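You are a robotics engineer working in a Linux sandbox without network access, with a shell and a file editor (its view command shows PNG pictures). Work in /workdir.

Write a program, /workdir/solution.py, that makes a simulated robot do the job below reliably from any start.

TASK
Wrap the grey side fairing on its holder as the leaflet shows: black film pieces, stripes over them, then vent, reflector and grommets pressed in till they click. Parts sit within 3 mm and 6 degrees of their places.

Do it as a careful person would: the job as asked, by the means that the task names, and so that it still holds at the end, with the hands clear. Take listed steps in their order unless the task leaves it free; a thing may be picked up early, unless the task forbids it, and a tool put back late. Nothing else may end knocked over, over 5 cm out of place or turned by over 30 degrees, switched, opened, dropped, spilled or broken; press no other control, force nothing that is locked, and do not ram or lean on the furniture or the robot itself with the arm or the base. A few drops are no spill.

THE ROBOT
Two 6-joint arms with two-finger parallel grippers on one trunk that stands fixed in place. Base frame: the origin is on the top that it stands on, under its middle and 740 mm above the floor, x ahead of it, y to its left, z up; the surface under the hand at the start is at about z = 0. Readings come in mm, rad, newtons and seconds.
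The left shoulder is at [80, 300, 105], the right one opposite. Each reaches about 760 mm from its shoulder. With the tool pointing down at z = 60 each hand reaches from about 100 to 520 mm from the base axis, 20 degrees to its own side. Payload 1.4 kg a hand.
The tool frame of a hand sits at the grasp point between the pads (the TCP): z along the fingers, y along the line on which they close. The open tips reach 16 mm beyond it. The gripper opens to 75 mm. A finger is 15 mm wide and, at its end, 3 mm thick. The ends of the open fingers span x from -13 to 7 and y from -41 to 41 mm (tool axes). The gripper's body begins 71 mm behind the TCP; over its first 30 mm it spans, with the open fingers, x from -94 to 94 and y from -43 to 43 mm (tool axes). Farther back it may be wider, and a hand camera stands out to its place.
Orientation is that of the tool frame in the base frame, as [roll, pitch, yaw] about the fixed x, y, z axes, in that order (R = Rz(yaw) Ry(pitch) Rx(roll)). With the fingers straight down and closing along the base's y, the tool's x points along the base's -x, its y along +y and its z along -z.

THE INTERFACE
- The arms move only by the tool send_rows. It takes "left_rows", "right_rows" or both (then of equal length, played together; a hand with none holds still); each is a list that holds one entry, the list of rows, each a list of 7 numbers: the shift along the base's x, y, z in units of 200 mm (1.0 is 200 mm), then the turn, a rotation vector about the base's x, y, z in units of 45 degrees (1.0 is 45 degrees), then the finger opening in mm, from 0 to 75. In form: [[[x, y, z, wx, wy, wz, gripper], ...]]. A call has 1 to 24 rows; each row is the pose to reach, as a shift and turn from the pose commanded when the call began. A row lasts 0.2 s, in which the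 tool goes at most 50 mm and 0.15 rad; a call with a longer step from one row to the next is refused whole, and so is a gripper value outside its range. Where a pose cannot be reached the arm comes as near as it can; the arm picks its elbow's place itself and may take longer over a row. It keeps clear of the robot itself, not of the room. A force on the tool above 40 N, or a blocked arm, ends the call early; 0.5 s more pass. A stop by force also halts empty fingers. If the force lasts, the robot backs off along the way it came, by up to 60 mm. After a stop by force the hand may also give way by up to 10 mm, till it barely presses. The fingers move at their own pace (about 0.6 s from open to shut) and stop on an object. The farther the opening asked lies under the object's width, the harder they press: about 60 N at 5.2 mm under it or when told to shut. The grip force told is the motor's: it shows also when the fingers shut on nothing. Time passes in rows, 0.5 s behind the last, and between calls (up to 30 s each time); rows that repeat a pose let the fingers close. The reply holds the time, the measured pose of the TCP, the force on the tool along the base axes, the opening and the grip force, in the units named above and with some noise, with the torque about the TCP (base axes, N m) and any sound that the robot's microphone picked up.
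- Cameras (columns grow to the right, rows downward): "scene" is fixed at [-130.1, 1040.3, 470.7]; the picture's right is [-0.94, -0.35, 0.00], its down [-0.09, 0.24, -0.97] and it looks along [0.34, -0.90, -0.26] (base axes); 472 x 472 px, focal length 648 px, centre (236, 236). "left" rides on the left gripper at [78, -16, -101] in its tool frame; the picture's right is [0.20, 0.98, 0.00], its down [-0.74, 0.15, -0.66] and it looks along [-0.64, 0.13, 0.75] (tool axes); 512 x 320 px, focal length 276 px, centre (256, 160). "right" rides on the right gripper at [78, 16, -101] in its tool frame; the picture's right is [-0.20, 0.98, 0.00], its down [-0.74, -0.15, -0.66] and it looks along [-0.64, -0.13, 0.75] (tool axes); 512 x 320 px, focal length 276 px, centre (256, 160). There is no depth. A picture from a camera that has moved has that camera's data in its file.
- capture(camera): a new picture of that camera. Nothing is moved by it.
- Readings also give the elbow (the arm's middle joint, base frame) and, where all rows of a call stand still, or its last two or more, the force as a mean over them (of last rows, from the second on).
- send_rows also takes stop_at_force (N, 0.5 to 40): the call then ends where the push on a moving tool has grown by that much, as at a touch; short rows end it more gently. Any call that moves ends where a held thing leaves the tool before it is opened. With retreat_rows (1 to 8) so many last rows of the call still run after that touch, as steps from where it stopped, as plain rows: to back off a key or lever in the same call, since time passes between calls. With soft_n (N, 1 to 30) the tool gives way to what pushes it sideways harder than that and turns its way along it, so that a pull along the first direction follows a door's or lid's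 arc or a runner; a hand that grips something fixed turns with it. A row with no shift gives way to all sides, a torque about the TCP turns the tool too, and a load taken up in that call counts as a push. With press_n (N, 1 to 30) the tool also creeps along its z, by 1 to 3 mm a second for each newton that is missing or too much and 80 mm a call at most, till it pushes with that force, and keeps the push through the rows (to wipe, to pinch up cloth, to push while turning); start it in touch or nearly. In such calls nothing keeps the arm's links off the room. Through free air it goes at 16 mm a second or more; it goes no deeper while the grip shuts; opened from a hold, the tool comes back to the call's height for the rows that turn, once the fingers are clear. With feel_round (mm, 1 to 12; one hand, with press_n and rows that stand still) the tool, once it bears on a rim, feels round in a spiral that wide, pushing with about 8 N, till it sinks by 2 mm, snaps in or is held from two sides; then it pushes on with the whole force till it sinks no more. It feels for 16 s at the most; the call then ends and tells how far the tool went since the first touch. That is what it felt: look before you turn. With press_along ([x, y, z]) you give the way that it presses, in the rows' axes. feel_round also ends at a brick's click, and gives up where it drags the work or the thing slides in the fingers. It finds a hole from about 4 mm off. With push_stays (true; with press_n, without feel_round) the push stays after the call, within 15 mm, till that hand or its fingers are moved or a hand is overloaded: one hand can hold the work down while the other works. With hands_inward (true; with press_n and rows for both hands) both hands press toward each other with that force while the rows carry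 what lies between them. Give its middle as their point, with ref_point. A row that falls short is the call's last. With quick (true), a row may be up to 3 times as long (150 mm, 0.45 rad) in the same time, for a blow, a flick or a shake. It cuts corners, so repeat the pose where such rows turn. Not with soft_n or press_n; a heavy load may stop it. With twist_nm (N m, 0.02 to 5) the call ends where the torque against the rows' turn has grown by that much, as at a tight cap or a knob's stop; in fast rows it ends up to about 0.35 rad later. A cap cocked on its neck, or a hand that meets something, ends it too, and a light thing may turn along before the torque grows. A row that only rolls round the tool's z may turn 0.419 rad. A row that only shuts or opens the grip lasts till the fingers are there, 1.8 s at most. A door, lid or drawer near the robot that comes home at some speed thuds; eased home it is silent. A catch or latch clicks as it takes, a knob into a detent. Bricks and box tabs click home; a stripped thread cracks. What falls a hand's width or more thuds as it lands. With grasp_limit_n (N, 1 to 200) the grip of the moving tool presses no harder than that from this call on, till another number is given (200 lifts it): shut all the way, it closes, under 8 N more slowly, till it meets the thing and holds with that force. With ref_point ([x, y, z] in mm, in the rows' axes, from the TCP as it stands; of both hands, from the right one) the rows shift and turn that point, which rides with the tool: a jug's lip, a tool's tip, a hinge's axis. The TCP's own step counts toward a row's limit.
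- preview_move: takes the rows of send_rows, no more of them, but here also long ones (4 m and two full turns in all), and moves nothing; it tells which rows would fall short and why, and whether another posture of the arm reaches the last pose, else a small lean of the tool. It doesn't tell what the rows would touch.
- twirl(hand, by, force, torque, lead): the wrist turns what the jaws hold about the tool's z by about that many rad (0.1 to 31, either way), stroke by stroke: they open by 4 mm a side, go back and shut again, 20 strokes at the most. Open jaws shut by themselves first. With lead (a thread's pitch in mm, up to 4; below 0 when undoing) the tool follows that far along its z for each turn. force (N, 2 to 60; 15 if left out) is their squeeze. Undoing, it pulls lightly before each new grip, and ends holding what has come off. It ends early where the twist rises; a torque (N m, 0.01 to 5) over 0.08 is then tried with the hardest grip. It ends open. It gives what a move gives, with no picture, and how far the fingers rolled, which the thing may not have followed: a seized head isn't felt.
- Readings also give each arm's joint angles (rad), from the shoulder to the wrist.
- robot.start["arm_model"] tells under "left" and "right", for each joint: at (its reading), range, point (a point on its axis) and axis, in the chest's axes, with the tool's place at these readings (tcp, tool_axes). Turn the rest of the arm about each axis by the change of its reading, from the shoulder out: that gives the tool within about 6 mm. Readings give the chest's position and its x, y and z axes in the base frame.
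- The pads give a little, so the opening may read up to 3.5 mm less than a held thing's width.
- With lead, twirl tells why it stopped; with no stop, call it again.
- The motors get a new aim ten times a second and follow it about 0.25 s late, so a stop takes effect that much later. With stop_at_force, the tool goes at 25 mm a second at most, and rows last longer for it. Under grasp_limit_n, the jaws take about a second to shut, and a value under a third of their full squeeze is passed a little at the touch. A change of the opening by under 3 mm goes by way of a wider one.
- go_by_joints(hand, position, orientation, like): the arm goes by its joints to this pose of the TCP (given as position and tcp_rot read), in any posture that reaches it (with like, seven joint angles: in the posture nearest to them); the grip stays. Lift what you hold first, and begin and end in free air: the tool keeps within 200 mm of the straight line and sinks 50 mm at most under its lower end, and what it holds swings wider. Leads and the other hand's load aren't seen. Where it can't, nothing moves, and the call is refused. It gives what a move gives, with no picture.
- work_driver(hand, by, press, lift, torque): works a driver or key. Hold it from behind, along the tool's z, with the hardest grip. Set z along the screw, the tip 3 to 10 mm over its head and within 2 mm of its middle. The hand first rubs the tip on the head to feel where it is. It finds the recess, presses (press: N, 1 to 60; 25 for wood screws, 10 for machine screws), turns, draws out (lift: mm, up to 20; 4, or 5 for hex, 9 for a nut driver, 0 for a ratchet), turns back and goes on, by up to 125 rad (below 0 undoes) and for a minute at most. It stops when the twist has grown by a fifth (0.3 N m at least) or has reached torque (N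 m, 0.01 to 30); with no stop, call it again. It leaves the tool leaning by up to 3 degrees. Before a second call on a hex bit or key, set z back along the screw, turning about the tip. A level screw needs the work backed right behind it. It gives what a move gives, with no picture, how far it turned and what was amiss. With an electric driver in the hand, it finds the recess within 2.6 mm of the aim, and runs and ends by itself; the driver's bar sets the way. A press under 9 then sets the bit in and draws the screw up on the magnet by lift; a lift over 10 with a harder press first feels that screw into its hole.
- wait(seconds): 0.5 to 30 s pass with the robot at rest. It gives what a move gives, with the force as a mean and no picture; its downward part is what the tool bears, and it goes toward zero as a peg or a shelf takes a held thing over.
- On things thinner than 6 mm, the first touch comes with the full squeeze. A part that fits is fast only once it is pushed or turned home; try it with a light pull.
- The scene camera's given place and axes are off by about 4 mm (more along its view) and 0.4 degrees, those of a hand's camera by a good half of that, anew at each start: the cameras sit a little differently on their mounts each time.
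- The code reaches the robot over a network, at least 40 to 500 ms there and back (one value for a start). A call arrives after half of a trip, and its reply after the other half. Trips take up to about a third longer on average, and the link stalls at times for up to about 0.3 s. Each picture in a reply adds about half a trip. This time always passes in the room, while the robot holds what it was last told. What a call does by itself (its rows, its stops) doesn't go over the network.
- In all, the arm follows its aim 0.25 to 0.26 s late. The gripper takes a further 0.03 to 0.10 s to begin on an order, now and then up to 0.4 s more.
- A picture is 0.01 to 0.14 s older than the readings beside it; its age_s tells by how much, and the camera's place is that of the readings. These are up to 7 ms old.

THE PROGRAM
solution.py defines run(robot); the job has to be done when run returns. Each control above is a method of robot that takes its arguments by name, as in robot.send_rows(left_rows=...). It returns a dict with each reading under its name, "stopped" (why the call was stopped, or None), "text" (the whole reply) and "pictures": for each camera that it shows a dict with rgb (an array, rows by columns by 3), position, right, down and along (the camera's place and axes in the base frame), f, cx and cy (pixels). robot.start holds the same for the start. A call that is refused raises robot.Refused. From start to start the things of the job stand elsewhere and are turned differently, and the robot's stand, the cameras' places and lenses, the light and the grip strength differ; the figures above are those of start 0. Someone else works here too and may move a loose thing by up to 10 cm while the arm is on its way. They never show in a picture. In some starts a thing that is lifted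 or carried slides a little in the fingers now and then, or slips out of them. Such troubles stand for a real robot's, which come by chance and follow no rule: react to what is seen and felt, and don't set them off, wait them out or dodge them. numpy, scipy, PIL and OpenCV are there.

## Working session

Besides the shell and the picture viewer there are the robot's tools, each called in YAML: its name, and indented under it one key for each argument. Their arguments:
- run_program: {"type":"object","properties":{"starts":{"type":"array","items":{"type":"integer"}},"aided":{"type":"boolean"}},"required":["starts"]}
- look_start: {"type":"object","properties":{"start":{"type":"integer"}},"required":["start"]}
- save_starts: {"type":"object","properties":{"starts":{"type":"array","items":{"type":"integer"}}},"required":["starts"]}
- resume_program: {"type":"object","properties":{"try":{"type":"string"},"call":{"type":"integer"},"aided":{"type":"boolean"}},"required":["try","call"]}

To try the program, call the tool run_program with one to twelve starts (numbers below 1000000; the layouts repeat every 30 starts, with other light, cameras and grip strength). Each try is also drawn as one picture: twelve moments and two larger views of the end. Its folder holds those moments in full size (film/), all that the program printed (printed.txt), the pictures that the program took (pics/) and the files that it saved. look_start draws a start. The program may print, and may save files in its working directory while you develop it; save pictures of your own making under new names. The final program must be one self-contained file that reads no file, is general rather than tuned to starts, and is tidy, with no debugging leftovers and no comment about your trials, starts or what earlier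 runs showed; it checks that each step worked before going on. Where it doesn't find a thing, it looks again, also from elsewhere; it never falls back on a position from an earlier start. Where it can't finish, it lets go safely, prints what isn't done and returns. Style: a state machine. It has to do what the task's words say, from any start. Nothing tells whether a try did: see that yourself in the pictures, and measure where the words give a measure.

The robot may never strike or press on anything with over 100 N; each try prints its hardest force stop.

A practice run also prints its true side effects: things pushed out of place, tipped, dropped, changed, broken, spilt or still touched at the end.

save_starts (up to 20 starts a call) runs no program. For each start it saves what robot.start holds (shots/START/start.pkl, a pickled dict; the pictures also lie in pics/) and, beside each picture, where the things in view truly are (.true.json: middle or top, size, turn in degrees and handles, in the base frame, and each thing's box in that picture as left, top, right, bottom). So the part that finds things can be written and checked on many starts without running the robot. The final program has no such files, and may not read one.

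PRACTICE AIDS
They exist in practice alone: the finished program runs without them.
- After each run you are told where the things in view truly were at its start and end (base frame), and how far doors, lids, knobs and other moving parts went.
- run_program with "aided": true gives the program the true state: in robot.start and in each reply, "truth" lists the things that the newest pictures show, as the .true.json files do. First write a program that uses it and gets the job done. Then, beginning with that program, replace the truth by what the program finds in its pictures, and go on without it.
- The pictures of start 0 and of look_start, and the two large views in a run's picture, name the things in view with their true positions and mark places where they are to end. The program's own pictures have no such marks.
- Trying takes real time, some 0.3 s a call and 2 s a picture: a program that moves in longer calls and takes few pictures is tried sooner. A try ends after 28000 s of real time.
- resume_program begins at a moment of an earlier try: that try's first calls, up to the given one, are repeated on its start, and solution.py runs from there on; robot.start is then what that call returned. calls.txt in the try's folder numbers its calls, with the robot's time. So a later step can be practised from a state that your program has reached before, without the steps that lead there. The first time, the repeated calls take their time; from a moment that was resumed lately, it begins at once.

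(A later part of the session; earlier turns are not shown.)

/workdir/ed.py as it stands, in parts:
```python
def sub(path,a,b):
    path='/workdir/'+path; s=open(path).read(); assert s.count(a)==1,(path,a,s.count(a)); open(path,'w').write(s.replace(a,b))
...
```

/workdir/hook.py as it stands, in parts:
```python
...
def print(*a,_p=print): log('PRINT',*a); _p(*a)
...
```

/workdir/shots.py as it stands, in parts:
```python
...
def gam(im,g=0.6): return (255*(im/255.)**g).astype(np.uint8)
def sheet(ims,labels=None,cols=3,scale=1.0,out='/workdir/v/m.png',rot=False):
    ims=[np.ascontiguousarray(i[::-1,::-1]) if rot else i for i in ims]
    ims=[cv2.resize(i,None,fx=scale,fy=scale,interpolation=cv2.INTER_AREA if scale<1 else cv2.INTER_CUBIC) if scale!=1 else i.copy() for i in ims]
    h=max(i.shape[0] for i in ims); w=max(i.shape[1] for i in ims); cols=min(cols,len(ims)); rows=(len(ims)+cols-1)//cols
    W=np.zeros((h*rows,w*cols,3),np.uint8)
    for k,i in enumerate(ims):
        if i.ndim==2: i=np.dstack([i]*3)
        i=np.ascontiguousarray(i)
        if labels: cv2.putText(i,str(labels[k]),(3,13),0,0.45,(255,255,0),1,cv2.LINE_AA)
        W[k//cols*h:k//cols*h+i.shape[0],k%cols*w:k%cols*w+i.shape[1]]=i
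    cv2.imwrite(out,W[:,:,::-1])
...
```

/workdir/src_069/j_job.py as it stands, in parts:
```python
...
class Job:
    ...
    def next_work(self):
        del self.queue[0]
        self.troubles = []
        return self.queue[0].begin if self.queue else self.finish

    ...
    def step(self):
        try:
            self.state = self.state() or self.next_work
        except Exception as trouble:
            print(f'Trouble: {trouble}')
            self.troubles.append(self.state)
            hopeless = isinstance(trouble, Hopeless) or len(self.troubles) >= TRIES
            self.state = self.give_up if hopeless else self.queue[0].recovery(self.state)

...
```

```bash
cd /workdir && python3 - <<'EOF'
from ed import sub
sub('src/j_job.py',"""            print(f'Trouble: {trouble}')
""","""            print(f'Trouble in state {self.state.__name__}: {trouble}')
""")
sub('src/j_job.py',"""        del self.queue[0]
        self.troubles = []
""","""        print(f'Done: {self.queue.pop(0).name}')
        self.troubles = []
""")
EOF
python3 build.py final && python3 smoke.py && cp solution.py final_A.py && cp -r src src_A && tail -62 solution.py | head -45
```

```text
smoke ok after 13 calls
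        cell, part = self.cell, self.part
        cell.bench.solids[self.hole] = Solid.box(part.low, part.high).at(cell.fairing @ self.seat)
        cell.done[self.hole] = self.seat


# ----------------------------------------------------------------------------------- the job

TRIES = 5


class Job:
    """The state machine. A state is a method that returns the next state, or None when its work is done.

    A state that fails raises Trouble, or the robot refuses a call. Its work then names the state to go on
    with, a few times.
    """

    def __init__(self, robot):
        self.cell = Cell(robot)
        self.queue = ([Survey(self.cell)] + [FilmWork(self.cell, film) for film in FILMS]
                      + [PartWork(self.cell, part) for part in PARTS for _ in part.places])
        self.state, self.troubles = self.queue[0].begin, []

    def next_work(self):
        print(f'Done: {self.queue.pop(0).name}')
        self.troubles = []
        return self.queue[0].begin if self.queue else self.finish

    def give_up(self):
            self.queue[0].give_up(self.troubles[-1])
        self.cell.faults += [f'the {work.name} is not done' for work in self.queue]
        return self.finish

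    def finish(self):
        """Takes the hands clear, and tells how it went."""
        for arm in self.cell.arms.values():
            arm.claim = []
                self.cell.park(arm)
        print('Amiss: ' + '; '.join(self.cell.faults) if self.cell.faults else 'The fairing is wrapped and fitted.')
        return self.end

    def end(self):
        """The last state."""
```

run_program:
  starts: [1050,1051,1052,1053,1054,1055,1056,1057,1058,1059,1060,1061]

```text
start 1050: the program ran to its end; ended at 1438 s after 672 calls; force stops 0; side effects: none; picture: runs/070_start1050/film.png
truly, at the start (base frame, mm): long black film piece middle [366.0, -440.0, 70.0], turned -175.0 degrees; teal vinyl stripe middle [350.0, -600.0, 70.0], turned -175.0 degrees; pointed black film piece middle [242.0, 194.0, 70.0], turned -12.0 degrees; short black film piece middle [321.0, -525.0, 70.0], turned -175.0 degrees; black vent grille middle [477.0, -164.0, 10.0], turned -94.0 degrees; liner block middle [305.0, 174.0, 35.0], turned -102.0 degrees; orange felt squeegee middle [95.0, -416.0, 5.0], turned -88.0 degrees; liner block middle [399.0, -511.0, 35.0], turned -85.0 degrees; stepped side panel middle [344.0, -670.0, 64.0], turned -90.0 degrees; stepped side panel middle [344.0, -715.0, 64.0], turned -90.0 degrees; slotted rack middle [335.0, -715.0, 9.0], turned -90.0 degrees; teal header sign middle [335.0, -760.0, 40.0], turned 0.0 degrees; cross screwdriver middle [250.0, 528.0, 15.0], turned 0.0 degrees; grey side fairing middle [268.0, -191.0, 27.0], turned -90.0 degrees; pegged shelf middle [330.0, -850.0, 23.0], turned 0.0 degrees; smoked windscreen middle [355.0, 655.0, 28.0], turned -90.0 degrees
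truly, at the end (base frame, mm): long black film piece middle [232.0, -180.0, 35.0], turned -91.0 degrees; teal vinyl stripe middle [239.0, -181.0, 38.0], turned -89.0 degrees; tapered black film piece middle [306.0, -187.0, 35.0], turned -89.0 degrees; red vinyl stripe middle [301.0, -186.0, 38.0], turned -89.0 degrees; pointed black film piece middle [265.0, -98.0, 35.0], turned -90.0 degrees; short black film piece middle [271.0, -266.0, 34.0], turned -89.0 degrees; black vent grille middle [270.0, -170.0, 45.0], turned -89.0 degrees; orange reflector middle [270.0, -219.0, 43.0], turned -118.0 degrees; rubber grommet middle [336.0, -220.0, 25.0], turned 115.0 degrees; rubber grommet middle [199.0, -139.0, 25.0], turned 114.0 degrees; liner block middle [399.0, -511.0, 35.0], turned -85.0 degrees; cross screwdriver middle [250.0, 528.0, 15.0], turned 0.0 degrees; liner block middle [306.0, 174.0, 35.0], turned -103.0 degrees; grey side fairing middle [267.0, -191.0, 27.0], turned -90.0 degrees; fittings board middle [425.0, -180.0, 8.0], turned -90.0 degrees; orange felt squeegee middle [95.0, -416.0, 5.0], turned -88.0 degrees
Done: survey of the bench
Done: long film
Done: tapered film
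Done: pointed film
Done: short film
Done: red stripe
Done: teal stripe
Done: vent
Done: reflector
Done: grommet
Done: grommet
Done: grommet
The fairing is wrapped and fitted.

start 1051: the program ran to its end; ended at 1605 s after 758 calls; force stops 0; side effects: none; picture: runs/070_start1051/film.png
truly, at the start (base frame, mm): long black film piece middle [424.0, -187.0, 70.0], turned -177.0 degrees; teal vinyl stripe middle [401.0, -346.0, 70.0], turned -177.0 degrees; tapered black film piece middle [387.0, 330.0, 70.0], turned -18.0 degrees; red vinyl stripe middle [400.0, 491.0, 70.0], turned -18.0 degrees; pointed black film piece middle [380.0, 416.0, 70.0], turned -18.0 degrees; short black film piece middle [375.0, -270.0, 70.0], turned -177.0 degrees; black vent grille middle [536.0, 139.0, 10.0], turned 104.0 degrees; orange reflector middle [250.0, -118.0, 10.0], turned -18.0 degrees; rubber grommet middle [329.0, -137.0, 9.0], turned -169.0 degrees; rubber grommet middle [237.0, -228.0, 13.0], turned 106.0 degrees; rubber grommet middle [536.0, -78.0, 9.0], turned -60.0 degrees; liner block middle [453.0, -259.0, 35.0], turned -87.0 degrees; liner block middle [439.0, 390.0, 35.0], turned -108.0 degrees; stepped side panel middle [394.0, -420.0, 64.0], turned -90.0 degrees; stepped side panel middle [394.0, -465.0, 64.0], turned -90.0 degrees; orange felt squeegee middle [244.0, -243.0, 5.0], turned -82.0 degrees
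truly, at the end (base frame, mm): long black film piece middle [282.0, 71.0, 35.0], turned -91.0 degrees; teal vinyl stripe middle [288.0, 71.0, 38.0], turned -89.0 degrees; tapered black film piece middle [357.0, 63.0, 40.0], turned -90.0 degrees; red vinyl stripe middle [350.0, 64.0, 38.0], turned -90.0 degrees; pointed black film piece middle [314.0, 155.0, 34.0], turned -90.0 degrees; short black film piece middle [320.0, -16.0, 33.0], turned -88.0 degrees; black vent grille middle [319.0, 82.0, 45.0], turned -91.0 degrees; orange reflector middle [319.0, 33.0, 43.0], turned 131.0 degrees; rubber grommet middle [248.0, 113.0, 25.0], turned -136.0 degrees; rubber grommet middle [385.0, 31.0, 25.0], turned -38.0 degrees; rubber grommet middle [327.0, -62.0, 25.0], turned 0.0 degrees; stepped side panel middle [394.0, -420.0, 64.0], turned -90.0 degrees; stepped side panel middle [394.0, -465.0, 64.0], turned -90.0 degrees; liner block middle [438.0, 391.0, 35.0], turned -108.0 degrees; teal header sign middle [385.0, -510.0, 40.0], turned 0.0 degrees; slotted rack middle [385.0, -465.0, 9.0], turned -90.0 degrees
Done: survey of the bench
Done: long film
Done: tapered film
Done: pointed film
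Done: short film
Done: red stripe
Done: teal stripe
Trouble in state touch: the vent does not find its hole
Done: vent
Done: reflector
Done: grommet
Done: grommet
Done: grommet
The fairing is wrapped and fitted.

start 1052: the program ran to its end; ended at 1633 s after 643 calls; force stops 0; side effects: none; picture: runs/070_start1052/film.png
truly, at the start (base frame, mm): long black film piece middle [422.0, -303.0, 70.0], turned -175.0 degrees; teal vinyl stripe middle [404.0, -462.0, 70.0], turned -175.0 degrees; tapered black film piece middle [398.0, 190.0, 70.0], turned -6.0 degrees; red vinyl stripe middle [376.0, 351.0, 70.0], turned -6.0 degrees; pointed black film piece middle [369.0, 273.0, 70.0], turned -6.0 degrees; short black film piece middle [375.0, -387.0, 70.0], turned -175.0 degrees; black vent grille middle [538.0, 74.0, 10.0], turned -102.0 degrees; orange reflector middle [259.0, 201.0, 10.0], turned 34.0 degrees; rubber grommet middle [391.0, -213.0, 9.0], turned 34.0 degrees; rubber grommet middle [300.0, -295.0, 9.0], turned -106.0 degrees; liner block middle [435.0, 260.0, 35.0], turned -96.0 degrees; liner block middle [454.0, -374.0, 35.0], turned -85.0 degrees; orange felt squeegee middle [253.0, -298.0, 5.0], turned -106.0 degrees; stepped side panel middle [394.0, -520.0, 64.0], turned -90.0 degrees; stepped side panel middle [394.0, -565.0, 64.0], turned -90.0 degrees; grey side fairing middle [318.0, -41.0, 27.0], turned -90.0 degrees
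truly, at the end (base frame, mm): long black film piece middle [281.0, -26.0, 35.0], turned -90.0 degrees; teal vinyl stripe middle [289.0, -30.0, 38.0], turned -90.0 degrees; tapered black film piece middle [355.0, -38.0, 36.0], turned -89.0 degrees; red vinyl stripe middle [350.0, -36.0, 38.0], turned -91.0 degrees; pointed black film piece middle [315.0, 53.0, 34.0], turned -90.0 degrees; short black film piece middle [322.0, -117.0, 34.0], turned -89.0 degrees; black vent grille middle [319.0, -19.0, 45.0], turned -90.0 degrees; orange reflector middle [319.0, -68.0, 43.0], turned 66.0 degrees; rubber grommet middle [385.0, -70.0, 25.0], turned -115.0 degrees; rubber grommet middle [327.0, -163.0, 25.0], turned 25.0 degrees; rubber grommet middle [248.0, 12.0, 25.0], turned -52.0 degrees; liner block middle [452.0, -373.0, 35.0], turned -86.0 degrees; stepped side panel middle [394.0, -520.0, 64.0], turned -90.0 degrees; orange felt squeegee middle [253.0, -298.0, 5.0], turned -106.0 degrees; liner block middle [436.0, 260.0, 35.0], turned -96.0 degrees; stepped side panel middle [394.0, -565.0, 64.0], turned -90.0 degrees
Done: survey of the bench
Done: long film
Done: tapered film
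Done: pointed film
Done: short film
Done: red stripe
Done: teal stripe
Done: vent
Done: reflector
Done: grommet
Done: grommet
Done: grommet
The fairing is wrapped and fitted.

start 1053: the program ran to its end; ended at 1592 s after 691 calls; force stops 0; side effects: none; picture: runs/070_start1053/film.png
truly, at the start (base frame, mm): long black film piece middle [434.0, -257.0, 70.0], turned 180.0 degrees; teal vinyl stripe middle [402.0, -413.0, 70.0], turned 180.0 degrees; tapered black film piece middle [429.0, 196.0, 70.0], turned 0.0 degrees; red vinyl stripe middle [391.0, 354.0, 70.0], turned 0.0 degrees; pointed black film piece middle [390.0, 277.0, 70.0], turned 0.0 degrees; short black film piece middle [380.0, -337.0, 70.0], turned 180.0 degrees; black vent grille middle [193.0, 224.0, 10.0], turned 10.0 degrees; orange reflector middle [343.0, 241.0, 10.0], turned 175.0 degrees; rubber grommet middle [345.0, 146.0, 9.0], turned 39.0 degrees; rubber grommet middle [547.0, 66.0, 9.0], turned -1.0 degrees; rubber grommet middle [481.0, -183.0, 16.0], turned -51.0 degrees; liner block middle [459.0, 270.0, 35.0], turned -90.0 degrees; liner block middle [459.0, -330.0, 35.0], turned -90.0 degrees; orange felt squeegee middle [237.0, -358.0, 5.0], turned -59.0 degrees; stepped side panel middle [394.0, -520.0, 64.0], turned -90.0 degrees; stepped side panel middle [394.0, -565.0, 64.0], turned -90.0 degrees
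truly, at the end (base frame, mm): long black film piece middle [283.0, -29.0, 35.0], turned -90.0 degrees; teal vinyl stripe middle [290.0, -31.0, 38.0], turned -90.0 degrees; tapered black film piece middle [356.0, -37.0, 35.0], turned -89.0 degrees; red vinyl stripe middle [351.0, -35.0, 38.0], turned -90.0 degrees; pointed black film piece middle [315.0, 54.0, 34.0], turned -90.0 degrees; short black film piece middle [322.0, -115.0, 34.0], turned -89.0 degrees; black vent grille middle [320.0, -20.0, 45.0], turned -89.0 degrees; orange reflector middle [321.0, -69.0, 43.0], turned -79.0 degrees; rubber grommet middle [387.0, -70.0, 25.0], turned -177.0 degrees; rubber grommet middle [249.0, 11.0, 25.0], turned -3.0 degrees; rubber grommet middle [329.0, -163.0, 25.0], turned -49.0 degrees; liner block middle [458.0, -329.0, 35.0], turned -91.0 degrees; orange felt squeegee middle [237.0, -358.0, 5.0], turned -59.0 degrees; stepped side panel middle [394.0, -520.0, 64.0], turned -90.0 degrees; liner block middle [459.0, 270.0, 35.0], turned -90.0 degrees; stepped side panel middle [394.0, -565.0, 64.0], turned -90.0 degrees
Done: survey of the bench
Done: long film
Done: tapered film
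Done: pointed film
Done: short film
Done: red stripe
Done: teal stripe
Done: vent
Trouble in state bring: the reflector sits askew in the fingers
Done: reflector
Done: grommet
Done: grommet
Done: grommet
The fairing is wrapped and fitted.

start 1054: the program ran to its end; ended at 1496 s after 659 calls; force stops 0; side effects: none; picture: runs/070_start1054/film.png
truly, at the start (base frame, mm): long black film piece middle [419.0, -259.0, 70.0], turned 179.0 degrees; teal vinyl stripe middle [383.0, -415.0, 70.0], turned 179.0 degrees; tapered black film piece middle [434.0, 168.0, 70.0], turned 4.0 degrees; red vinyl stripe middle [386.0, 326.0, 70.0], turned 4.0 degrees; pointed black film piece middle [390.0, 249.0, 70.0], turned 4.0 degrees; short black film piece middle [364.0, -339.0, 70.0], turned 179.0 degrees; black vent grille middle [468.0, 62.0, 19.0], turned -89.0 degrees; orange reflector middle [272.0, 166.0, 10.0], turned -96.0 degrees; rubber grommet middle [543.0, -60.0, 9.0], turned 51.0 degrees; rubber grommet middle [537.0, -147.0, 9.0], turned 32.0 degrees; rubber grommet middle [276.0, -319.0, 18.0], turned 100.0 degrees; liner block middle [442.0, -333.0, 35.0], turned -91.0 degrees; liner block middle [460.0, 247.0, 35.0], turned -86.0 degrees; orange felt squeegee middle [261.0, -295.0, 5.0], turned -92.0 degrees; stepped side panel middle [394.0, -520.0, 64.0], turned -90.0 degrees; stepped side panel middle [394.0, -565.0, 64.0], turned -90.0 degrees
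truly, at the end (base frame, mm): long black film piece middle [282.0, -31.0, 35.0], turned -91.0 degrees; teal vinyl stripe middle [289.0, -30.0, 38.0], turned -90.0 degrees; tapered black film piece middle [356.0, -38.0, 36.0], turned -89.0 degrees; pointed black film piece middle [315.0, 55.0, 34.0], turned -89.0 degrees; short black film piece middle [321.0, -117.0, 33.0], turned -87.0 degrees; black vent grille middle [320.0, -19.0, 45.0], turned -91.0 degrees; rubber grommet middle [250.0, 12.0, 25.0], turned -119.0 degrees; rubber grommet middle [328.0, -163.0, 25.0], turned 3.0 degrees; rubber grommet middle [386.0, -70.0, 25.0], turned -8.0 degrees; liner block middle [442.0, -332.0, 35.0], turned -91.0 degrees; orange felt squeegee middle [261.0, -295.0, 5.0], turned -92.0 degrees; stepped side panel middle [394.0, -520.0, 64.0], turned -90.0 degrees; stepped side panel middle [394.0, -565.0, 64.0], turned -90.0 degrees; liner block middle [460.0, 246.0, 35.0], turned -86.0 degrees; slotted rack middle [385.0, -565.0, 9.0], turned -90.0 degrees; teal header sign middle [385.0, -610.0, 40.0], turned 0.0 degrees
Done: survey of the bench
Done: long film
Done: tapered film
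Done: pointed film
Done: short film
Done: red stripe
Done: teal stripe
Trouble in state take: the vent is not in the fingers
Done: vent
Done: reflector
Done: grommet
Done: grommet
Done: grommet
The fairing is wrapped and fitted.

start 1055: the program ran to its end; ended at 1503 s after 720 calls; force stops 0; side effects: none; picture: runs/070_start1055/film.png
truly, at the start (base frame, mm): long black film piece middle [414.0, -321.0, 70.0], turned 179.0 degrees; teal vinyl stripe middle [378.0, -477.0, 70.0], turned 179.0 degrees; tapered black film piece middle [398.0, 191.0, 70.0], turned 11.0 degrees; red vinyl stripe middle [330.0, 342.0, 70.0], turned 11.0 degrees; pointed black film piece middle [344.0, 268.0, 70.0], turned 11.0 degrees; short black film piece middle [359.0, -400.0, 70.0], turned 179.0 degrees; black vent grille middle [475.0, 15.0, 19.0], turned -90.0 degrees; orange reflector middle [421.0, 109.0, 10.0], turned -58.0 degrees; rubber grommet middle [540.0, 35.0, 9.0], turned 143.0 degrees; rubber grommet middle [390.0, -252.0, 9.0], turned 103.0 degrees; liner block middle [413.0, 273.0, 35.0], turned -79.0 degrees; liner block middle [437.0, -394.0, 35.0], turned -91.0 degrees; orange felt squeegee middle [212.0, -309.0, 5.0], turned -84.0 degrees; grey side fairing middle [318.0, -91.0, 27.0], turned -90.0 degrees; fittings board middle [475.0, -80.0, 8.0], turned -90.0 degrees; stepped side panel middle [394.0, -570.0, 64.0], turned -90.0 degrees
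truly, at the end (base frame, mm): long black film piece middle [282.0, -76.0, 35.0], turned -89.0 degrees; teal vinyl stripe middle [288.0, -79.0, 38.0], turned -90.0 degrees; tapered black film piece middle [356.0, -87.0, 35.0], turned -89.0 degrees; pointed black film piece middle [314.0, 6.0, 34.0], turned -89.0 degrees; short black film piece middle [323.0, -165.0, 34.0], turned -89.0 degrees; black vent grille middle [320.0, -69.0, 45.0], turned -91.0 degrees; orange reflector middle [320.0, -118.0, 43.0], turned -27.0 degrees; rubber grommet middle [386.0, -120.0, 25.0], turned -72.0 degrees; rubber grommet middle [328.0, -213.0, 25.0], turned -150.0 degrees; rubber grommet middle [249.0, -38.0, 25.0], turned -176.0 degrees; liner block middle [437.0, -394.0, 35.0], turned -92.0 degrees; liner block middle [413.0, 273.0, 35.0], turned -79.0 degrees; orange felt squeegee middle [212.0, -309.0, 5.0], turned -84.0 degrees; stepped side panel middle [394.0, -570.0, 64.0], turned -90.0 degrees; stepped side panel middle [394.0, -615.0, 64.0], turned -90.0 degrees; slotted rack middle [385.0, -615.0, 9.0], turned -90.0 degrees
Done: survey of the bench
Done: long film
Done: tapered film
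Done: pointed film
Done: short film
Done: red stripe
Done: teal stripe
Trouble in state take: the vent is not in the fingers
Trouble in state back_off: a pose is out of reach of the left arm
Done: vent
Trouble in state bring: the reflector sits askew in the fingers
Done: reflector
Done: grommet
Done: grommet
Trouble in state take: the grommet is not in the fingers
Done: grommet
The fairing is wrapped and fitted.

start 1056: the program ran to its end; ended at 1575 s after 685 calls; force stops 0; side effects: none; picture: runs/070_start1056/film.png
truly, at the start (base frame, mm): long black film piece middle [424.0, -256.0, 70.0], turned 174.0 degrees; teal vinyl stripe middle [376.0, -408.0, 70.0], turned 174.0 degrees; tapered black film piece middle [445.0, 241.0, 70.0], turned 5.0 degrees; red vinyl stripe middle [393.0, 398.0, 70.0], turned 5.0 degrees; pointed black film piece middle [399.0, 322.0, 70.0], turned 5.0 degrees; short black film piece middle [364.0, -331.0, 70.0], turned 174.0 degrees; black vent grille middle [355.0, 158.0, 10.0], turned -35.0 degrees; orange reflector middle [225.0, -232.0, 10.0], turned -76.0 degrees; rubber grommet middle [532.0, -121.0, 9.0], turned -19.0 degrees; rubber grommet middle [274.0, -319.0, 18.0], turned -133.0 degrees; liner block middle [441.0, -331.0, 35.0], turned -96.0 degrees; liner block middle [468.0, 321.0, 35.0], turned -85.0 degrees; orange felt squeegee middle [257.0, -331.0, 5.0], turned -100.0 degrees; stepped side panel middle [394.0, -520.0, 64.0], turned -90.0 degrees; stepped side panel middle [394.0, -565.0, 64.0], turned -90.0 degrees; grey side fairing middle [318.0, -41.0, 27.0], turned -90.0 degrees
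truly, at the end (base frame, mm): long black film piece middle [282.0, -30.0, 35.0], turned -90.0 degrees; teal vinyl stripe middle [291.0, -30.0, 38.0], turned -89.0 degrees; tapered black film piece middle [356.0, -36.0, 36.0], turned -90.0 degrees; red vinyl stripe middle [351.0, -36.0, 38.0], turned -90.0 degrees; pointed black film piece middle [314.0, 54.0, 34.0], turned -89.0 degrees; black vent grille middle [321.0, -20.0, 45.0], turned -89.0 degrees; orange reflector middle [321.0, -69.0, 43.0], turned 102.0 degrees; rubber grommet middle [329.0, -163.0, 25.0], turned 179.0 degrees; rubber grommet middle [387.0, -70.0, 25.0], turned 171.0 degrees; rubber grommet middle [249.0, 11.0, 25.0], turned 101.0 degrees; liner block middle [440.0, -329.0, 35.0], turned -97.0 degrees; orange felt squeegee middle [256.0, -332.0, 5.0], turned -99.0 degrees; stepped side panel middle [394.0, -520.0, 64.0], turned -90.0 degrees; liner block middle [469.0, 321.0, 35.0], turned -85.0 degrees; stepped side panel middle [394.0, -565.0, 64.0], turned -90.0 degrees; slotted rack middle [385.0, -565.0, 9.0], turned -90.0 degrees
Done: survey of the bench
Done: long film
Done: tapered film
Done: pointed film
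Done: short film
Done: red stripe
Done: teal stripe
Done: vent
Done: reflector
Done: grommet
Done: grommet
Done: grommet
The fairing is wrapped and fitted.

start 1057: the program ran to its end; ended at 1377 s after 610 calls; force stops 0; side effects: none; picture: runs/070_start1057/film.png
truly, at the start (base frame, mm): long black film piece middle [424.0, -469.0, 70.0], turned -178.0 degrees; teal vinyl stripe middle [399.0, -628.0, 70.0], turned -178.0 degrees; tapered black film piece middle [409.0, 34.0, 70.0], turned -8.0 degrees; red vinyl stripe middle [395.0, 196.0, 70.0], turned -8.0 degrees; pointed black film piece middle [385.0, 118.0, 70.0], turned -8.0 degrees; short black film piece middle [374.0, -552.0, 70.0], turned -178.0 degrees; black vent grille middle [204.0, -28.0, 10.0], turned -113.0 degrees; rubber grommet middle [324.0, -55.0, 9.0], turned -87.0 degrees; rubber grommet middle [236.0, -619.0, 9.0], turned -32.0 degrees; rubber grommet middle [535.0, -220.0, 9.0], turned 40.0 degrees; orange felt squeegee middle [146.0, -462.0, 5.0], turned -124.0 degrees; liner block middle [450.0, 102.0, 35.0], turned -98.0 degrees; cross screwdriver middle [300.0, 478.0, 15.0], turned 0.0 degrees; liner block middle [452.0, -542.0, 35.0], turned -88.0 degrees; stepped side panel middle [394.0, -720.0, 64.0], turned -90.0 degrees; slotted rack middle [385.0, -765.0, 9.0], turned -90.0 degrees
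truly, at the end (base frame, mm): long black film piece middle [283.0, -228.0, 35.0], turned -90.0 degrees; teal vinyl stripe middle [289.0, -230.0, 38.0], turned -90.0 degrees; tapered black film piece middle [356.0, -237.0, 35.0], turned -90.0 degrees; red vinyl stripe middle [350.0, -234.0, 38.0], turned -90.0 degrees; pointed black film piece middle [314.0, -146.0, 34.0], turned -89.0 degrees; short black film piece middle [322.0, -316.0, 34.0], turned -90.0 degrees; black vent grille middle [320.0, -219.0, 45.0], turned -90.0 degrees; orange reflector middle [320.0, -268.0, 43.0], turned -23.0 degrees; rubber grommet middle [249.0, -189.0, 25.0], turned 112.0 degrees; rubber grommet middle [386.0, -270.0, 25.0], turned 145.0 degrees; rubber grommet middle [329.0, -363.0, 25.0], turned -107.0 degrees; cross screwdriver middle [300.0, 478.0, 15.0], turned 0.0 degrees; grey side fairing middle [318.0, -241.0, 27.0], turned -90.0 degrees; liner block middle [452.0, -541.0, 35.0], turned -88.0 degrees; orange felt squeegee middle [146.0, -462.0, 5.0], turned -124.0 degrees; fittings board middle [475.0, -230.0, 8.0], turned -90.0 degrees
Done: survey of the bench
Done: long film
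Done: tapered film
Done: pointed film
Done: short film
Done: red stripe
Done: teal stripe
Done: vent
Done: reflector
Done: grommet
Done: grommet
Done: grommet
The fairing is wrapped and fitted.

start 1058: the program ran to its end; ended at 1794 s after 747 calls; force stops 0; side effects: none; picture: runs/070_start1058/film.png
truly, at the start (base frame, mm): long black film piece middle [435.0, -303.0, 70.0], turned 174.0 degrees; teal vinyl stripe middle [386.0, -456.0, 70.0], turned 174.0 degrees; tapered black film piece middle [458.0, 176.0, 70.0], turned 3.0 degrees; red vinyl stripe middle [412.0, 335.0, 70.0], turned 3.0 degrees; pointed black film piece middle [414.0, 258.0, 70.0], turned 3.0 degrees; short black film piece middle [375.0, -378.0, 70.0], turned 174.0 degrees; black vent grille middle [227.0, 146.0, 10.0], turned 43.0 degrees; orange reflector middle [538.0, 67.0, 10.0], turned 32.0 degrees; rubber grommet middle [263.0, -359.0, 18.0], turned 33.0 degrees; rubber grommet middle [273.0, -411.0, 13.0], turned -47.0 degrees; rubber grommet middle [556.0, -523.0, 9.0], turned 159.0 degrees; liner block middle [484.0, 255.0, 35.0], turned -87.0 degrees; orange felt squeegee middle [241.0, -377.0, 5.0], turned -98.0 degrees; stepped side panel middle [394.0, -570.0, 64.0], turned -90.0 degrees; slotted rack middle [385.0, -615.0, 9.0], turned -90.0 degrees; stepped side panel middle [394.0, -615.0, 64.0], turned -90.0 degrees
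truly, at the end (base frame, mm): long black film piece middle [282.0, -77.0, 35.0], turned -91.0 degrees; teal vinyl stripe middle [289.0, -79.0, 38.0], turned -90.0 degrees; tapered black film piece middle [357.0, -85.0, 35.0], turned -89.0 degrees; red vinyl stripe middle [350.0, -85.0, 38.0], turned -90.0 degrees; pointed black film piece middle [315.0, 4.0, 35.0], turned -90.0 degrees; short black film piece middle [321.0, -165.0, 34.0], turned -89.0 degrees; black vent grille middle [320.0, -68.0, 45.0], turned -90.0 degrees; orange reflector middle [320.0, -117.0, 43.0], turned -89.0 degrees; rubber grommet middle [386.0, -119.0, 25.0], turned -59.0 degrees; rubber grommet middle [328.0, -212.0, 25.0], turned -44.0 degrees; rubber grommet middle [250.0, -37.0, 25.0], turned 144.0 degrees; liner block middle [453.0, -350.0, 35.0], turned -95.0 degrees; orange felt squeegee middle [239.0, -377.0, 5.0], turned -99.0 degrees; stepped side panel middle [394.0, -570.0, 64.0], turned -90.0 degrees; liner block middle [484.0, 255.0, 35.0], turned -87.0 degrees; stepped side panel middle [394.0, -615.0, 64.0], turned -90.0 degrees
Done: survey of the bench
Done: long film
Done: tapered film
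Done: pointed film
Done: short film
Done: red stripe
Done: teal stripe
Trouble in state touch: the vent does not find its hole
Done: vent
Done: reflector
Done: grommet
Done: grommet
Done: grommet
The fairing is wrapped and fitted.

start 1059: the program ran to its end; ended at 1677 s after 659 calls; force stops 0; side effects: none; picture: runs/070_start1059/film.png
truly, at the start (base frame, mm): long black film piece middle [429.0, -144.0, 70.0], turned 176.0 degrees; teal vinyl stripe middle [386.0, -298.0, 70.0], turned 176.0 degrees; tapered black film piece middle [403.0, 302.0, 70.0], turned 32.0 degrees; red vinyl stripe middle [290.0, 421.0, 70.0], turned 32.0 degrees; pointed black film piece middle [331.0, 358.0, 70.0], turned 32.0 degrees; short black film piece middle [371.0, -221.0, 70.0], turned 176.0 degrees; black vent grille middle [540.0, 67.0, 10.0], turned 95.0 degrees; orange reflector middle [427.0, 137.0, 10.0], turned 176.0 degrees; rubber grommet middle [534.0, -70.0, 9.0], turned 76.0 degrees; rubber grommet middle [425.0, 20.0, 9.0], turned -143.0 degrees; rubber grommet middle [315.0, -187.0, 9.0], turned -143.0 degrees; liner block middle [392.0, 385.0, 35.0], turned -58.0 degrees; liner block middle [448.0, -218.0, 35.0], turned -94.0 degrees; stepped side panel middle [394.0, -420.0, 64.0], turned -90.0 degrees; stepped side panel middle [394.0, -465.0, 64.0], turned -90.0 degrees; slotted rack middle [385.0, -465.0, 9.0], turned -90.0 degrees
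truly, at the end (base frame, mm): long black film piece middle [283.0, 70.0, 35.0], turned -91.0 degrees; teal vinyl stripe middle [290.0, 69.0, 39.0], turned -89.0 degrees; tapered black film piece middle [358.0, 63.0, 35.0], turned -89.0 degrees; red vinyl stripe middle [350.0, 64.0, 38.0], turned -90.0 degrees; pointed black film piece middle [314.0, 153.0, 34.0], turned -89.0 degrees; short black film piece middle [321.0, -16.0, 34.0], turned -90.0 degrees; black vent grille middle [320.0, 80.0, 45.0], turned -90.0 degrees; orange reflector middle [320.0, 31.0, 43.0], turned 72.0 degrees; rubber grommet middle [386.0, 29.0, 25.0], turned 88.0 degrees; rubber grommet middle [328.0, -64.0, 25.0], turned -55.0 degrees; rubber grommet middle [249.0, 111.0, 25.0], turned 141.0 degrees; stepped side panel middle [394.0, -420.0, 64.0], turned -90.0 degrees; liner block middle [392.0, 385.0, 35.0], turned -58.0 degrees; stepped side panel middle [394.0, -465.0, 64.0], turned -90.0 degrees; teal header sign middle [385.0, -510.0, 40.0], turned 0.0 degrees; slotted rack middle [385.0, -465.0, 9.0], turned -90.0 degrees
Done: survey of the bench
Done: long film
Done: tapered film
Done: pointed film
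Done: short film
Done: red stripe
Done: teal stripe
Done: vent
Done: reflector
Done: grommet
Done: grommet
Done: grommet
The fairing is wrapped and fitted.

start 1060: the program ran to its end; ended at 1581 s after 758 calls; force stops 1, the hardest at 40 N; side effects: none; picture: runs/070_start1060/film.png
truly, at the start (base frame, mm): long black film piece middle [417.0, -307.0, 70.0], turned 178.0 degrees; teal vinyl stripe middle [379.0, -462.0, 70.0], turned 178.0 degrees; tapered black film piece middle [411.0, 183.0, 70.0], turned 3.0 degrees; red vinyl stripe middle [366.0, 342.0, 70.0], turned 3.0 degrees; pointed black film piece middle [368.0, 265.0, 70.0], turned 3.0 degrees; short black film piece middle [361.0, -385.0, 70.0], turned 178.0 degrees; black vent grille middle [471.0, 17.0, 19.0], turned -88.0 degrees; rubber grommet middle [284.0, 161.0, 9.0], turned 66.0 degrees; rubber grommet middle [349.0, 90.0, 9.0], turned 14.0 degrees; rubber grommet middle [543.0, -177.0, 9.0], turned -139.0 degrees; liner block middle [438.0, 261.0, 35.0], turned -87.0 degrees; liner block middle [439.0, -380.0, 35.0], turned -92.0 degrees; orange felt squeegee middle [215.0, -329.0, 5.0], turned -99.0 degrees; grey side fairing middle [318.0, -91.0, 27.0], turned -90.0 degrees; fittings board middle [475.0, -78.0, 8.0], turned -88.0 degrees; stepped side panel middle [394.0, -570.0, 64.0], turned -90.0 degrees
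truly, at the end (base frame, mm): long black film piece middle [281.0, -78.0, 35.0], turned -90.0 degrees; teal vinyl stripe middle [288.0, -79.0, 38.0], turned -90.0 degrees; tapered black film piece middle [355.0, -85.0, 36.0], turned -89.0 degrees; red vinyl stripe middle [350.0, -85.0, 38.0], turned -91.0 degrees; pointed black film piece middle [313.0, 4.0, 34.0], turned -89.0 degrees; black vent grille middle [319.0, -68.0, 45.0], turned -90.0 degrees; orange reflector middle [319.0, -117.0, 43.0], turned 100.0 degrees; rubber grommet middle [327.0, -212.0, 25.0], turned -143.0 degrees; rubber grommet middle [248.0, -37.0, 25.0], turned 166.0 degrees; rubber grommet middle [385.0, -119.0, 25.0], turned 21.0 degrees; liner block middle [437.0, -380.0, 35.0], turned -92.0 degrees; liner block middle [438.0, 261.0, 35.0], turned -87.0 degrees; orange felt squeegee middle [215.0, -329.0, 5.0], turned -99.0 degrees; stepped side panel middle [394.0, -570.0, 64.0], turned -90.0 degrees; stepped side panel middle [394.0, -615.0, 64.0], turned -90.0 degrees; slotted rack middle [385.0, -615.0, 9.0], turned -90.0 degrees
Done: survey of the bench
Done: long film
Done: tapered film
Done: pointed film
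Done: short film
Done: red stripe
Done: teal stripe
Trouble in state check: the vent does not click
Done: vent
Done: reflector
Done: grommet
Done: grommet
Done: grommet
The fairing is wrapped and fitted.

start 1061: the program ran to its end; ended at 1408 s after 626 calls; force stops 0; side effects: none; picture: runs/070_start1061/film.png
truly, at the start (base frame, mm): long black film piece middle [422.0, -244.0, 70.0], turned -178.0 degrees; teal vinyl stripe middle [395.0, -403.0, 70.0], turned -178.0 degrees; tapered black film piece middle [450.0, 247.0, 70.0], turned 22.0 degrees; red vinyl stripe middle [357.0, 383.0, 70.0], turned 22.0 degrees; pointed black film piece middle [385.0, 314.0, 70.0], turned 22.0 degrees; short black film piece middle [371.0, -327.0, 70.0], turned -178.0 degrees; black vent grille middle [254.0, 212.0, 10.0], turned -71.0 degrees; orange reflector middle [536.0, 56.0, 10.0], turned -41.0 degrees; rubber grommet middle [536.0, -97.0, 9.0], turned -99.0 degrees; liner block middle [450.0, -317.0, 35.0], turned -88.0 degrees; liner block middle [452.0, 330.0, 35.0], turned -68.0 degrees; stepped side panel middle [394.0, -520.0, 64.0], turned -90.0 degrees; orange felt squeegee middle [195.0, -349.0, 5.0], turned -103.0 degrees; stepped side panel middle [394.0, -565.0, 64.0], turned -90.0 degrees; grey side fairing middle [318.0, -41.0, 27.0], turned -90.0 degrees; slotted rack middle [385.0, -565.0, 9.0], turned -90.0 degrees
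truly, at the end (base frame, mm): long black film piece middle [282.0, -30.0, 35.0], turned -90.0 degrees; teal vinyl stripe middle [289.0, -31.0, 38.0], turned -90.0 degrees; tapered black film piece middle [356.0, -38.0, 36.0], turned -89.0 degrees; red vinyl stripe middle [350.0, -36.0, 38.0], turned -90.0 degrees; pointed black film piece middle [315.0, 53.0, 34.0], turned -90.0 degrees; short black film piece middle [320.0, -118.0, 33.0], turned -89.0 degrees; black vent grille middle [320.0, -20.0, 45.0], turned -89.0 degrees; orange reflector middle [319.0, -69.0, 43.0], turned -159.0 degrees; rubber grommet middle [249.0, 11.0, 25.0], turned -91.0 degrees; rubber grommet middle [327.0, -164.0, 25.0], turned -95.0 degrees; liner block middle [449.0, -316.0, 35.0], turned -89.0 degrees; liner block middle [451.0, 330.0, 35.0], turned -68.0 degrees; stepped side panel middle [394.0, -520.0, 64.0], turned -90.0 degrees; orange felt squeegee middle [195.0, -349.0, 5.0], turned -103.0 degrees; stepped side panel middle [394.0, -565.0, 64.0], turned -90.0 degrees; slotted rack middle [385.0, -565.0, 9.0], turned -90.0 degrees
Done: survey of the bench
Done: long film
Done: tapered film
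Done: pointed film
Done: short film
Done: red stripe
Done: teal stripe
Done: vent
Done: reflector
Done: grommet
Done: grommet
Done: grommet
The fairing is wrapped and fitted.
```

```bash
cd /workdir && ls runs/070_start1051 runs/070_start1051/film; grep -n "FILMS = " -B2 -A22 src/d_things.py; grep -n "TOLERANCE" src/*.py | head -3
```

```text
runs/070_start1051:
calls.txt
film
film.png
pics
printed.txt
solution.py

runs/070_start1051/film:
00_0s.png
01_38s.png
02_105s.png
03_154s.png
04_249s.png
05_358s.png
06_561s.png
07_787s.png
08_990s.png
09_1160s.png
10_1431s.png
11_1605s.png
138-
139-
140:FILMS = [Film('long film', 'right', 'near', 74.2),
141-         Film('tapered film', 'left', 'far', -74.2),
142-         Film('pointed film', 'left', 'nose', 8.2, creep=0.3),
143-         Film('short film', 'right', 'tail', -5.9, creep=1.6),
144-         Film('red stripe', 'left', 'far', 84.5, RED, (-5.1, 33.0, 80, -10), creep=0.5),
145-         Film('teal stripe', 'right', 'near', -84.4, TEAL, (-10.6, -27.15, 102, 10))]
146-
147-# A liner block's frame: x from the edge with the tabs to the back, z up from the bench.
148-BLOCK = vec(84, 105, 71)
149-LINER = np.array([(-1, -1, 0), (1, -1, 0), (1, 1, 0), (-1, 1, 0)]) * (82.3, 102.5, 0) + (0, 0, 70)
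150-
151-
152-def lathe(*rings):
153-    """The corners of a round convex body with these (radius, z) rings."""
154-    circle = apply(turn(Z, np.arange(20) * np.pi / 10), X)
155-    return np.vstack([radius * circle + z * Z for radius, z in rings])
156-
157-
158-def slab(*corner_pairs):
159-    """The corners of a convex body: each (x, y, z) and its mirror image in y."""
160-    return np.vstack([corner_pairs, np.multiply(corner_pairs, (1, -1, 1))])
161-
162-
src/d_things.py:3:TOLERANCE, TURN_TOLERANCE = 3, deg(6)
src/h_film.py:444:        elif norm(self.shape[:2]) > TOLERANCE or abs(self.shape[2]) > TURN_TOLERANCE:
```

View /workdir/runs/070_start1051/film.png

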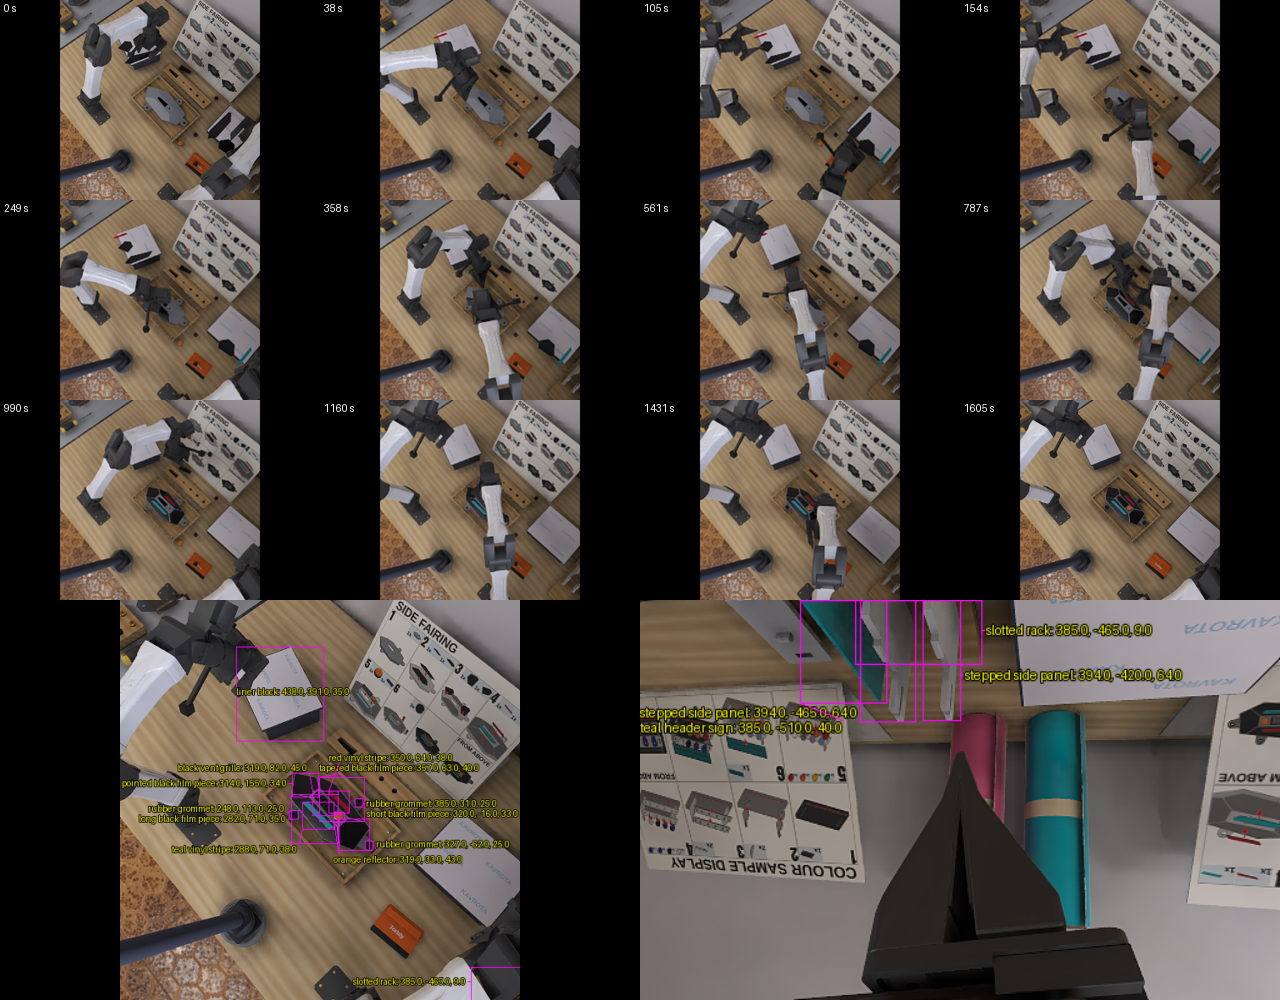

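```bash
cd /workdir; ls runs/070_start1051/pics | wc -l; ls runs/070_start1051/pics/*.png | xargs -n1 basename | tr '\n' ' '; cat runs/070_start1051/pics/$(ls runs/070_start1051/pics | grep json | tail -1)
```

```text
354
000_left.png 000_right.png 000_scene.png 006_left.png 008_left.png 011_left.png 014_left.png 016_left.png 019_left.png 022_left.png 024_left.png 027_left.png 031_right.png 033_right.png 037_right.png 041_right.png 043_right.png 047_right.png 051_right.png 053_right.png 055_right.png 061_left.png 063_right.png 066_right.png 068_right.png 096_right.png 098_right.png 103_left.png 105_left.png 108_left.png 110_left.png 112_left.png 114_left.png 117_left.png 119_left.png 121_left.png 123_left.png 163_left.png 166_left.png 168_left.png 184_left.png 186_left.png 191_right.png 193_right.png 195_right.png 197_right.png 199_right.png 201_right.png 203_right.png 205_right.png 208_right.png 210_right.png 245_right.png 249_left.png 251_left.png 266_left.png 268_left.png 274_right.png 276_right.png 278_right.png 280_right.png 282_right.png 307_right.png 310_right.png 312_right.png 334_right.png 336_right.png 341_left.png 343_left.png 345_left.png 347_left.png 349_left.png 377_left.png 381_left.png 383_left.png 396_left.png 398_left.png 401_right.png 403_right.png 405_right.png 407_right.png 409_right.png 428_right.png 432_right.png 434_right.png 448_right.png 450_right.png 453_left.png 455_left.png 457_left.png 459_left.png 461_left.png 464_left.png 466_left.png 482_left.png 484_left.png 488_left.png 491_left.png 494_right.png 497_left.png 499_left.png 501_left.png 503_left.png 506_left.png 510_left.png 513_left.png 515_left.png 518_left.png 521_left.png 524_left.png 533_left.png 547_left.png 549_left.png 551_left.png 555_right.png 558_right.png 562_right.png 564_right.png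 567_right.png 574_right.png 576_right.png 578_right.png 582_right.png 585_right.png 588_right.png 591_right.png 595_right.png 611_right.png 613_right.png 615_right.png 618_right.png 621_right.png 624_right.png 626_right.png 630_right.png 649_right.png 651_right.png 653_right.png 657_right.png 660_right.png 663_right.png 665_right.png 668_right.png 686_left.png 689_right.png 691_right.png 693_right.png 695_right.png 699_right.png 702_right.png 705_right.png 712_right.png 714_right.png 716_right.png 719_right.png 722_right.png 725_right.png 732_right.png 734_right.png 737_right.png 740_right.png 743_right.png 746_right.png 753_right.png 755_right.png 757_right.png 761_right.png 764_right.png 767_right.png 777_right.png 779_right.png 781_right.png 784_right.png 787_right.png 790_right.png 792_right.png 795_right.png {"position": [414.3, 37.1, 175.1], "right": [0.9313, 0.3284, -0.1575], "down": [0.3454, -0.9335, 0.0958], "along": [-0.1156, -0.1436, -0.9829], "f": 275.6, "cx": 256.0, "cy": 160.0, "age_s": 0.034}
```

```bash
cd /workdir && cat > pm.py <<'EOF'
"""pm.py RUN cols scale n,n,n -> v/m.png (pictures of a final-build try)"""
import sys,glob,cv2,numpy as np
run,cols,sc=sys.argv[1],int(sys.argv[2]),float(sys.argv[3]); ims=[]
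for item in sys.argv[4].split(','):
    r,n=(item.split(':') if ':' in item else (run,item))
    f=glob.glob(f'/workdir/runs/*{r}/pics/{int(n):03d}_*.png'); f=sorted(f)[-1]
    im=cv2.imread(f); im=(255*(im/255.)**0.6).astype(np.uint8); im=cv2.resize(im,None,fx=sc,fy=sc,interpolation=cv2.INTER_CUBIC)
    cv2.putText(im,f'{r[-4:]}:{n}',(3,14),0,0.5,(0,255,255),1); ims.append(im)
while len(ims)%cols: ims.append(0*ims[0])
cv2.imwrite('/workdir/v/m.png',np.vstack([np.hstack(ims[i:i+cols]) for i in range(0,len(ims),cols)]))
EOF
python3 pm.py 070_start1051 3 1 191,203,205,208,210,245,401,409,428,482,484,488
```

```text
(no output)
```

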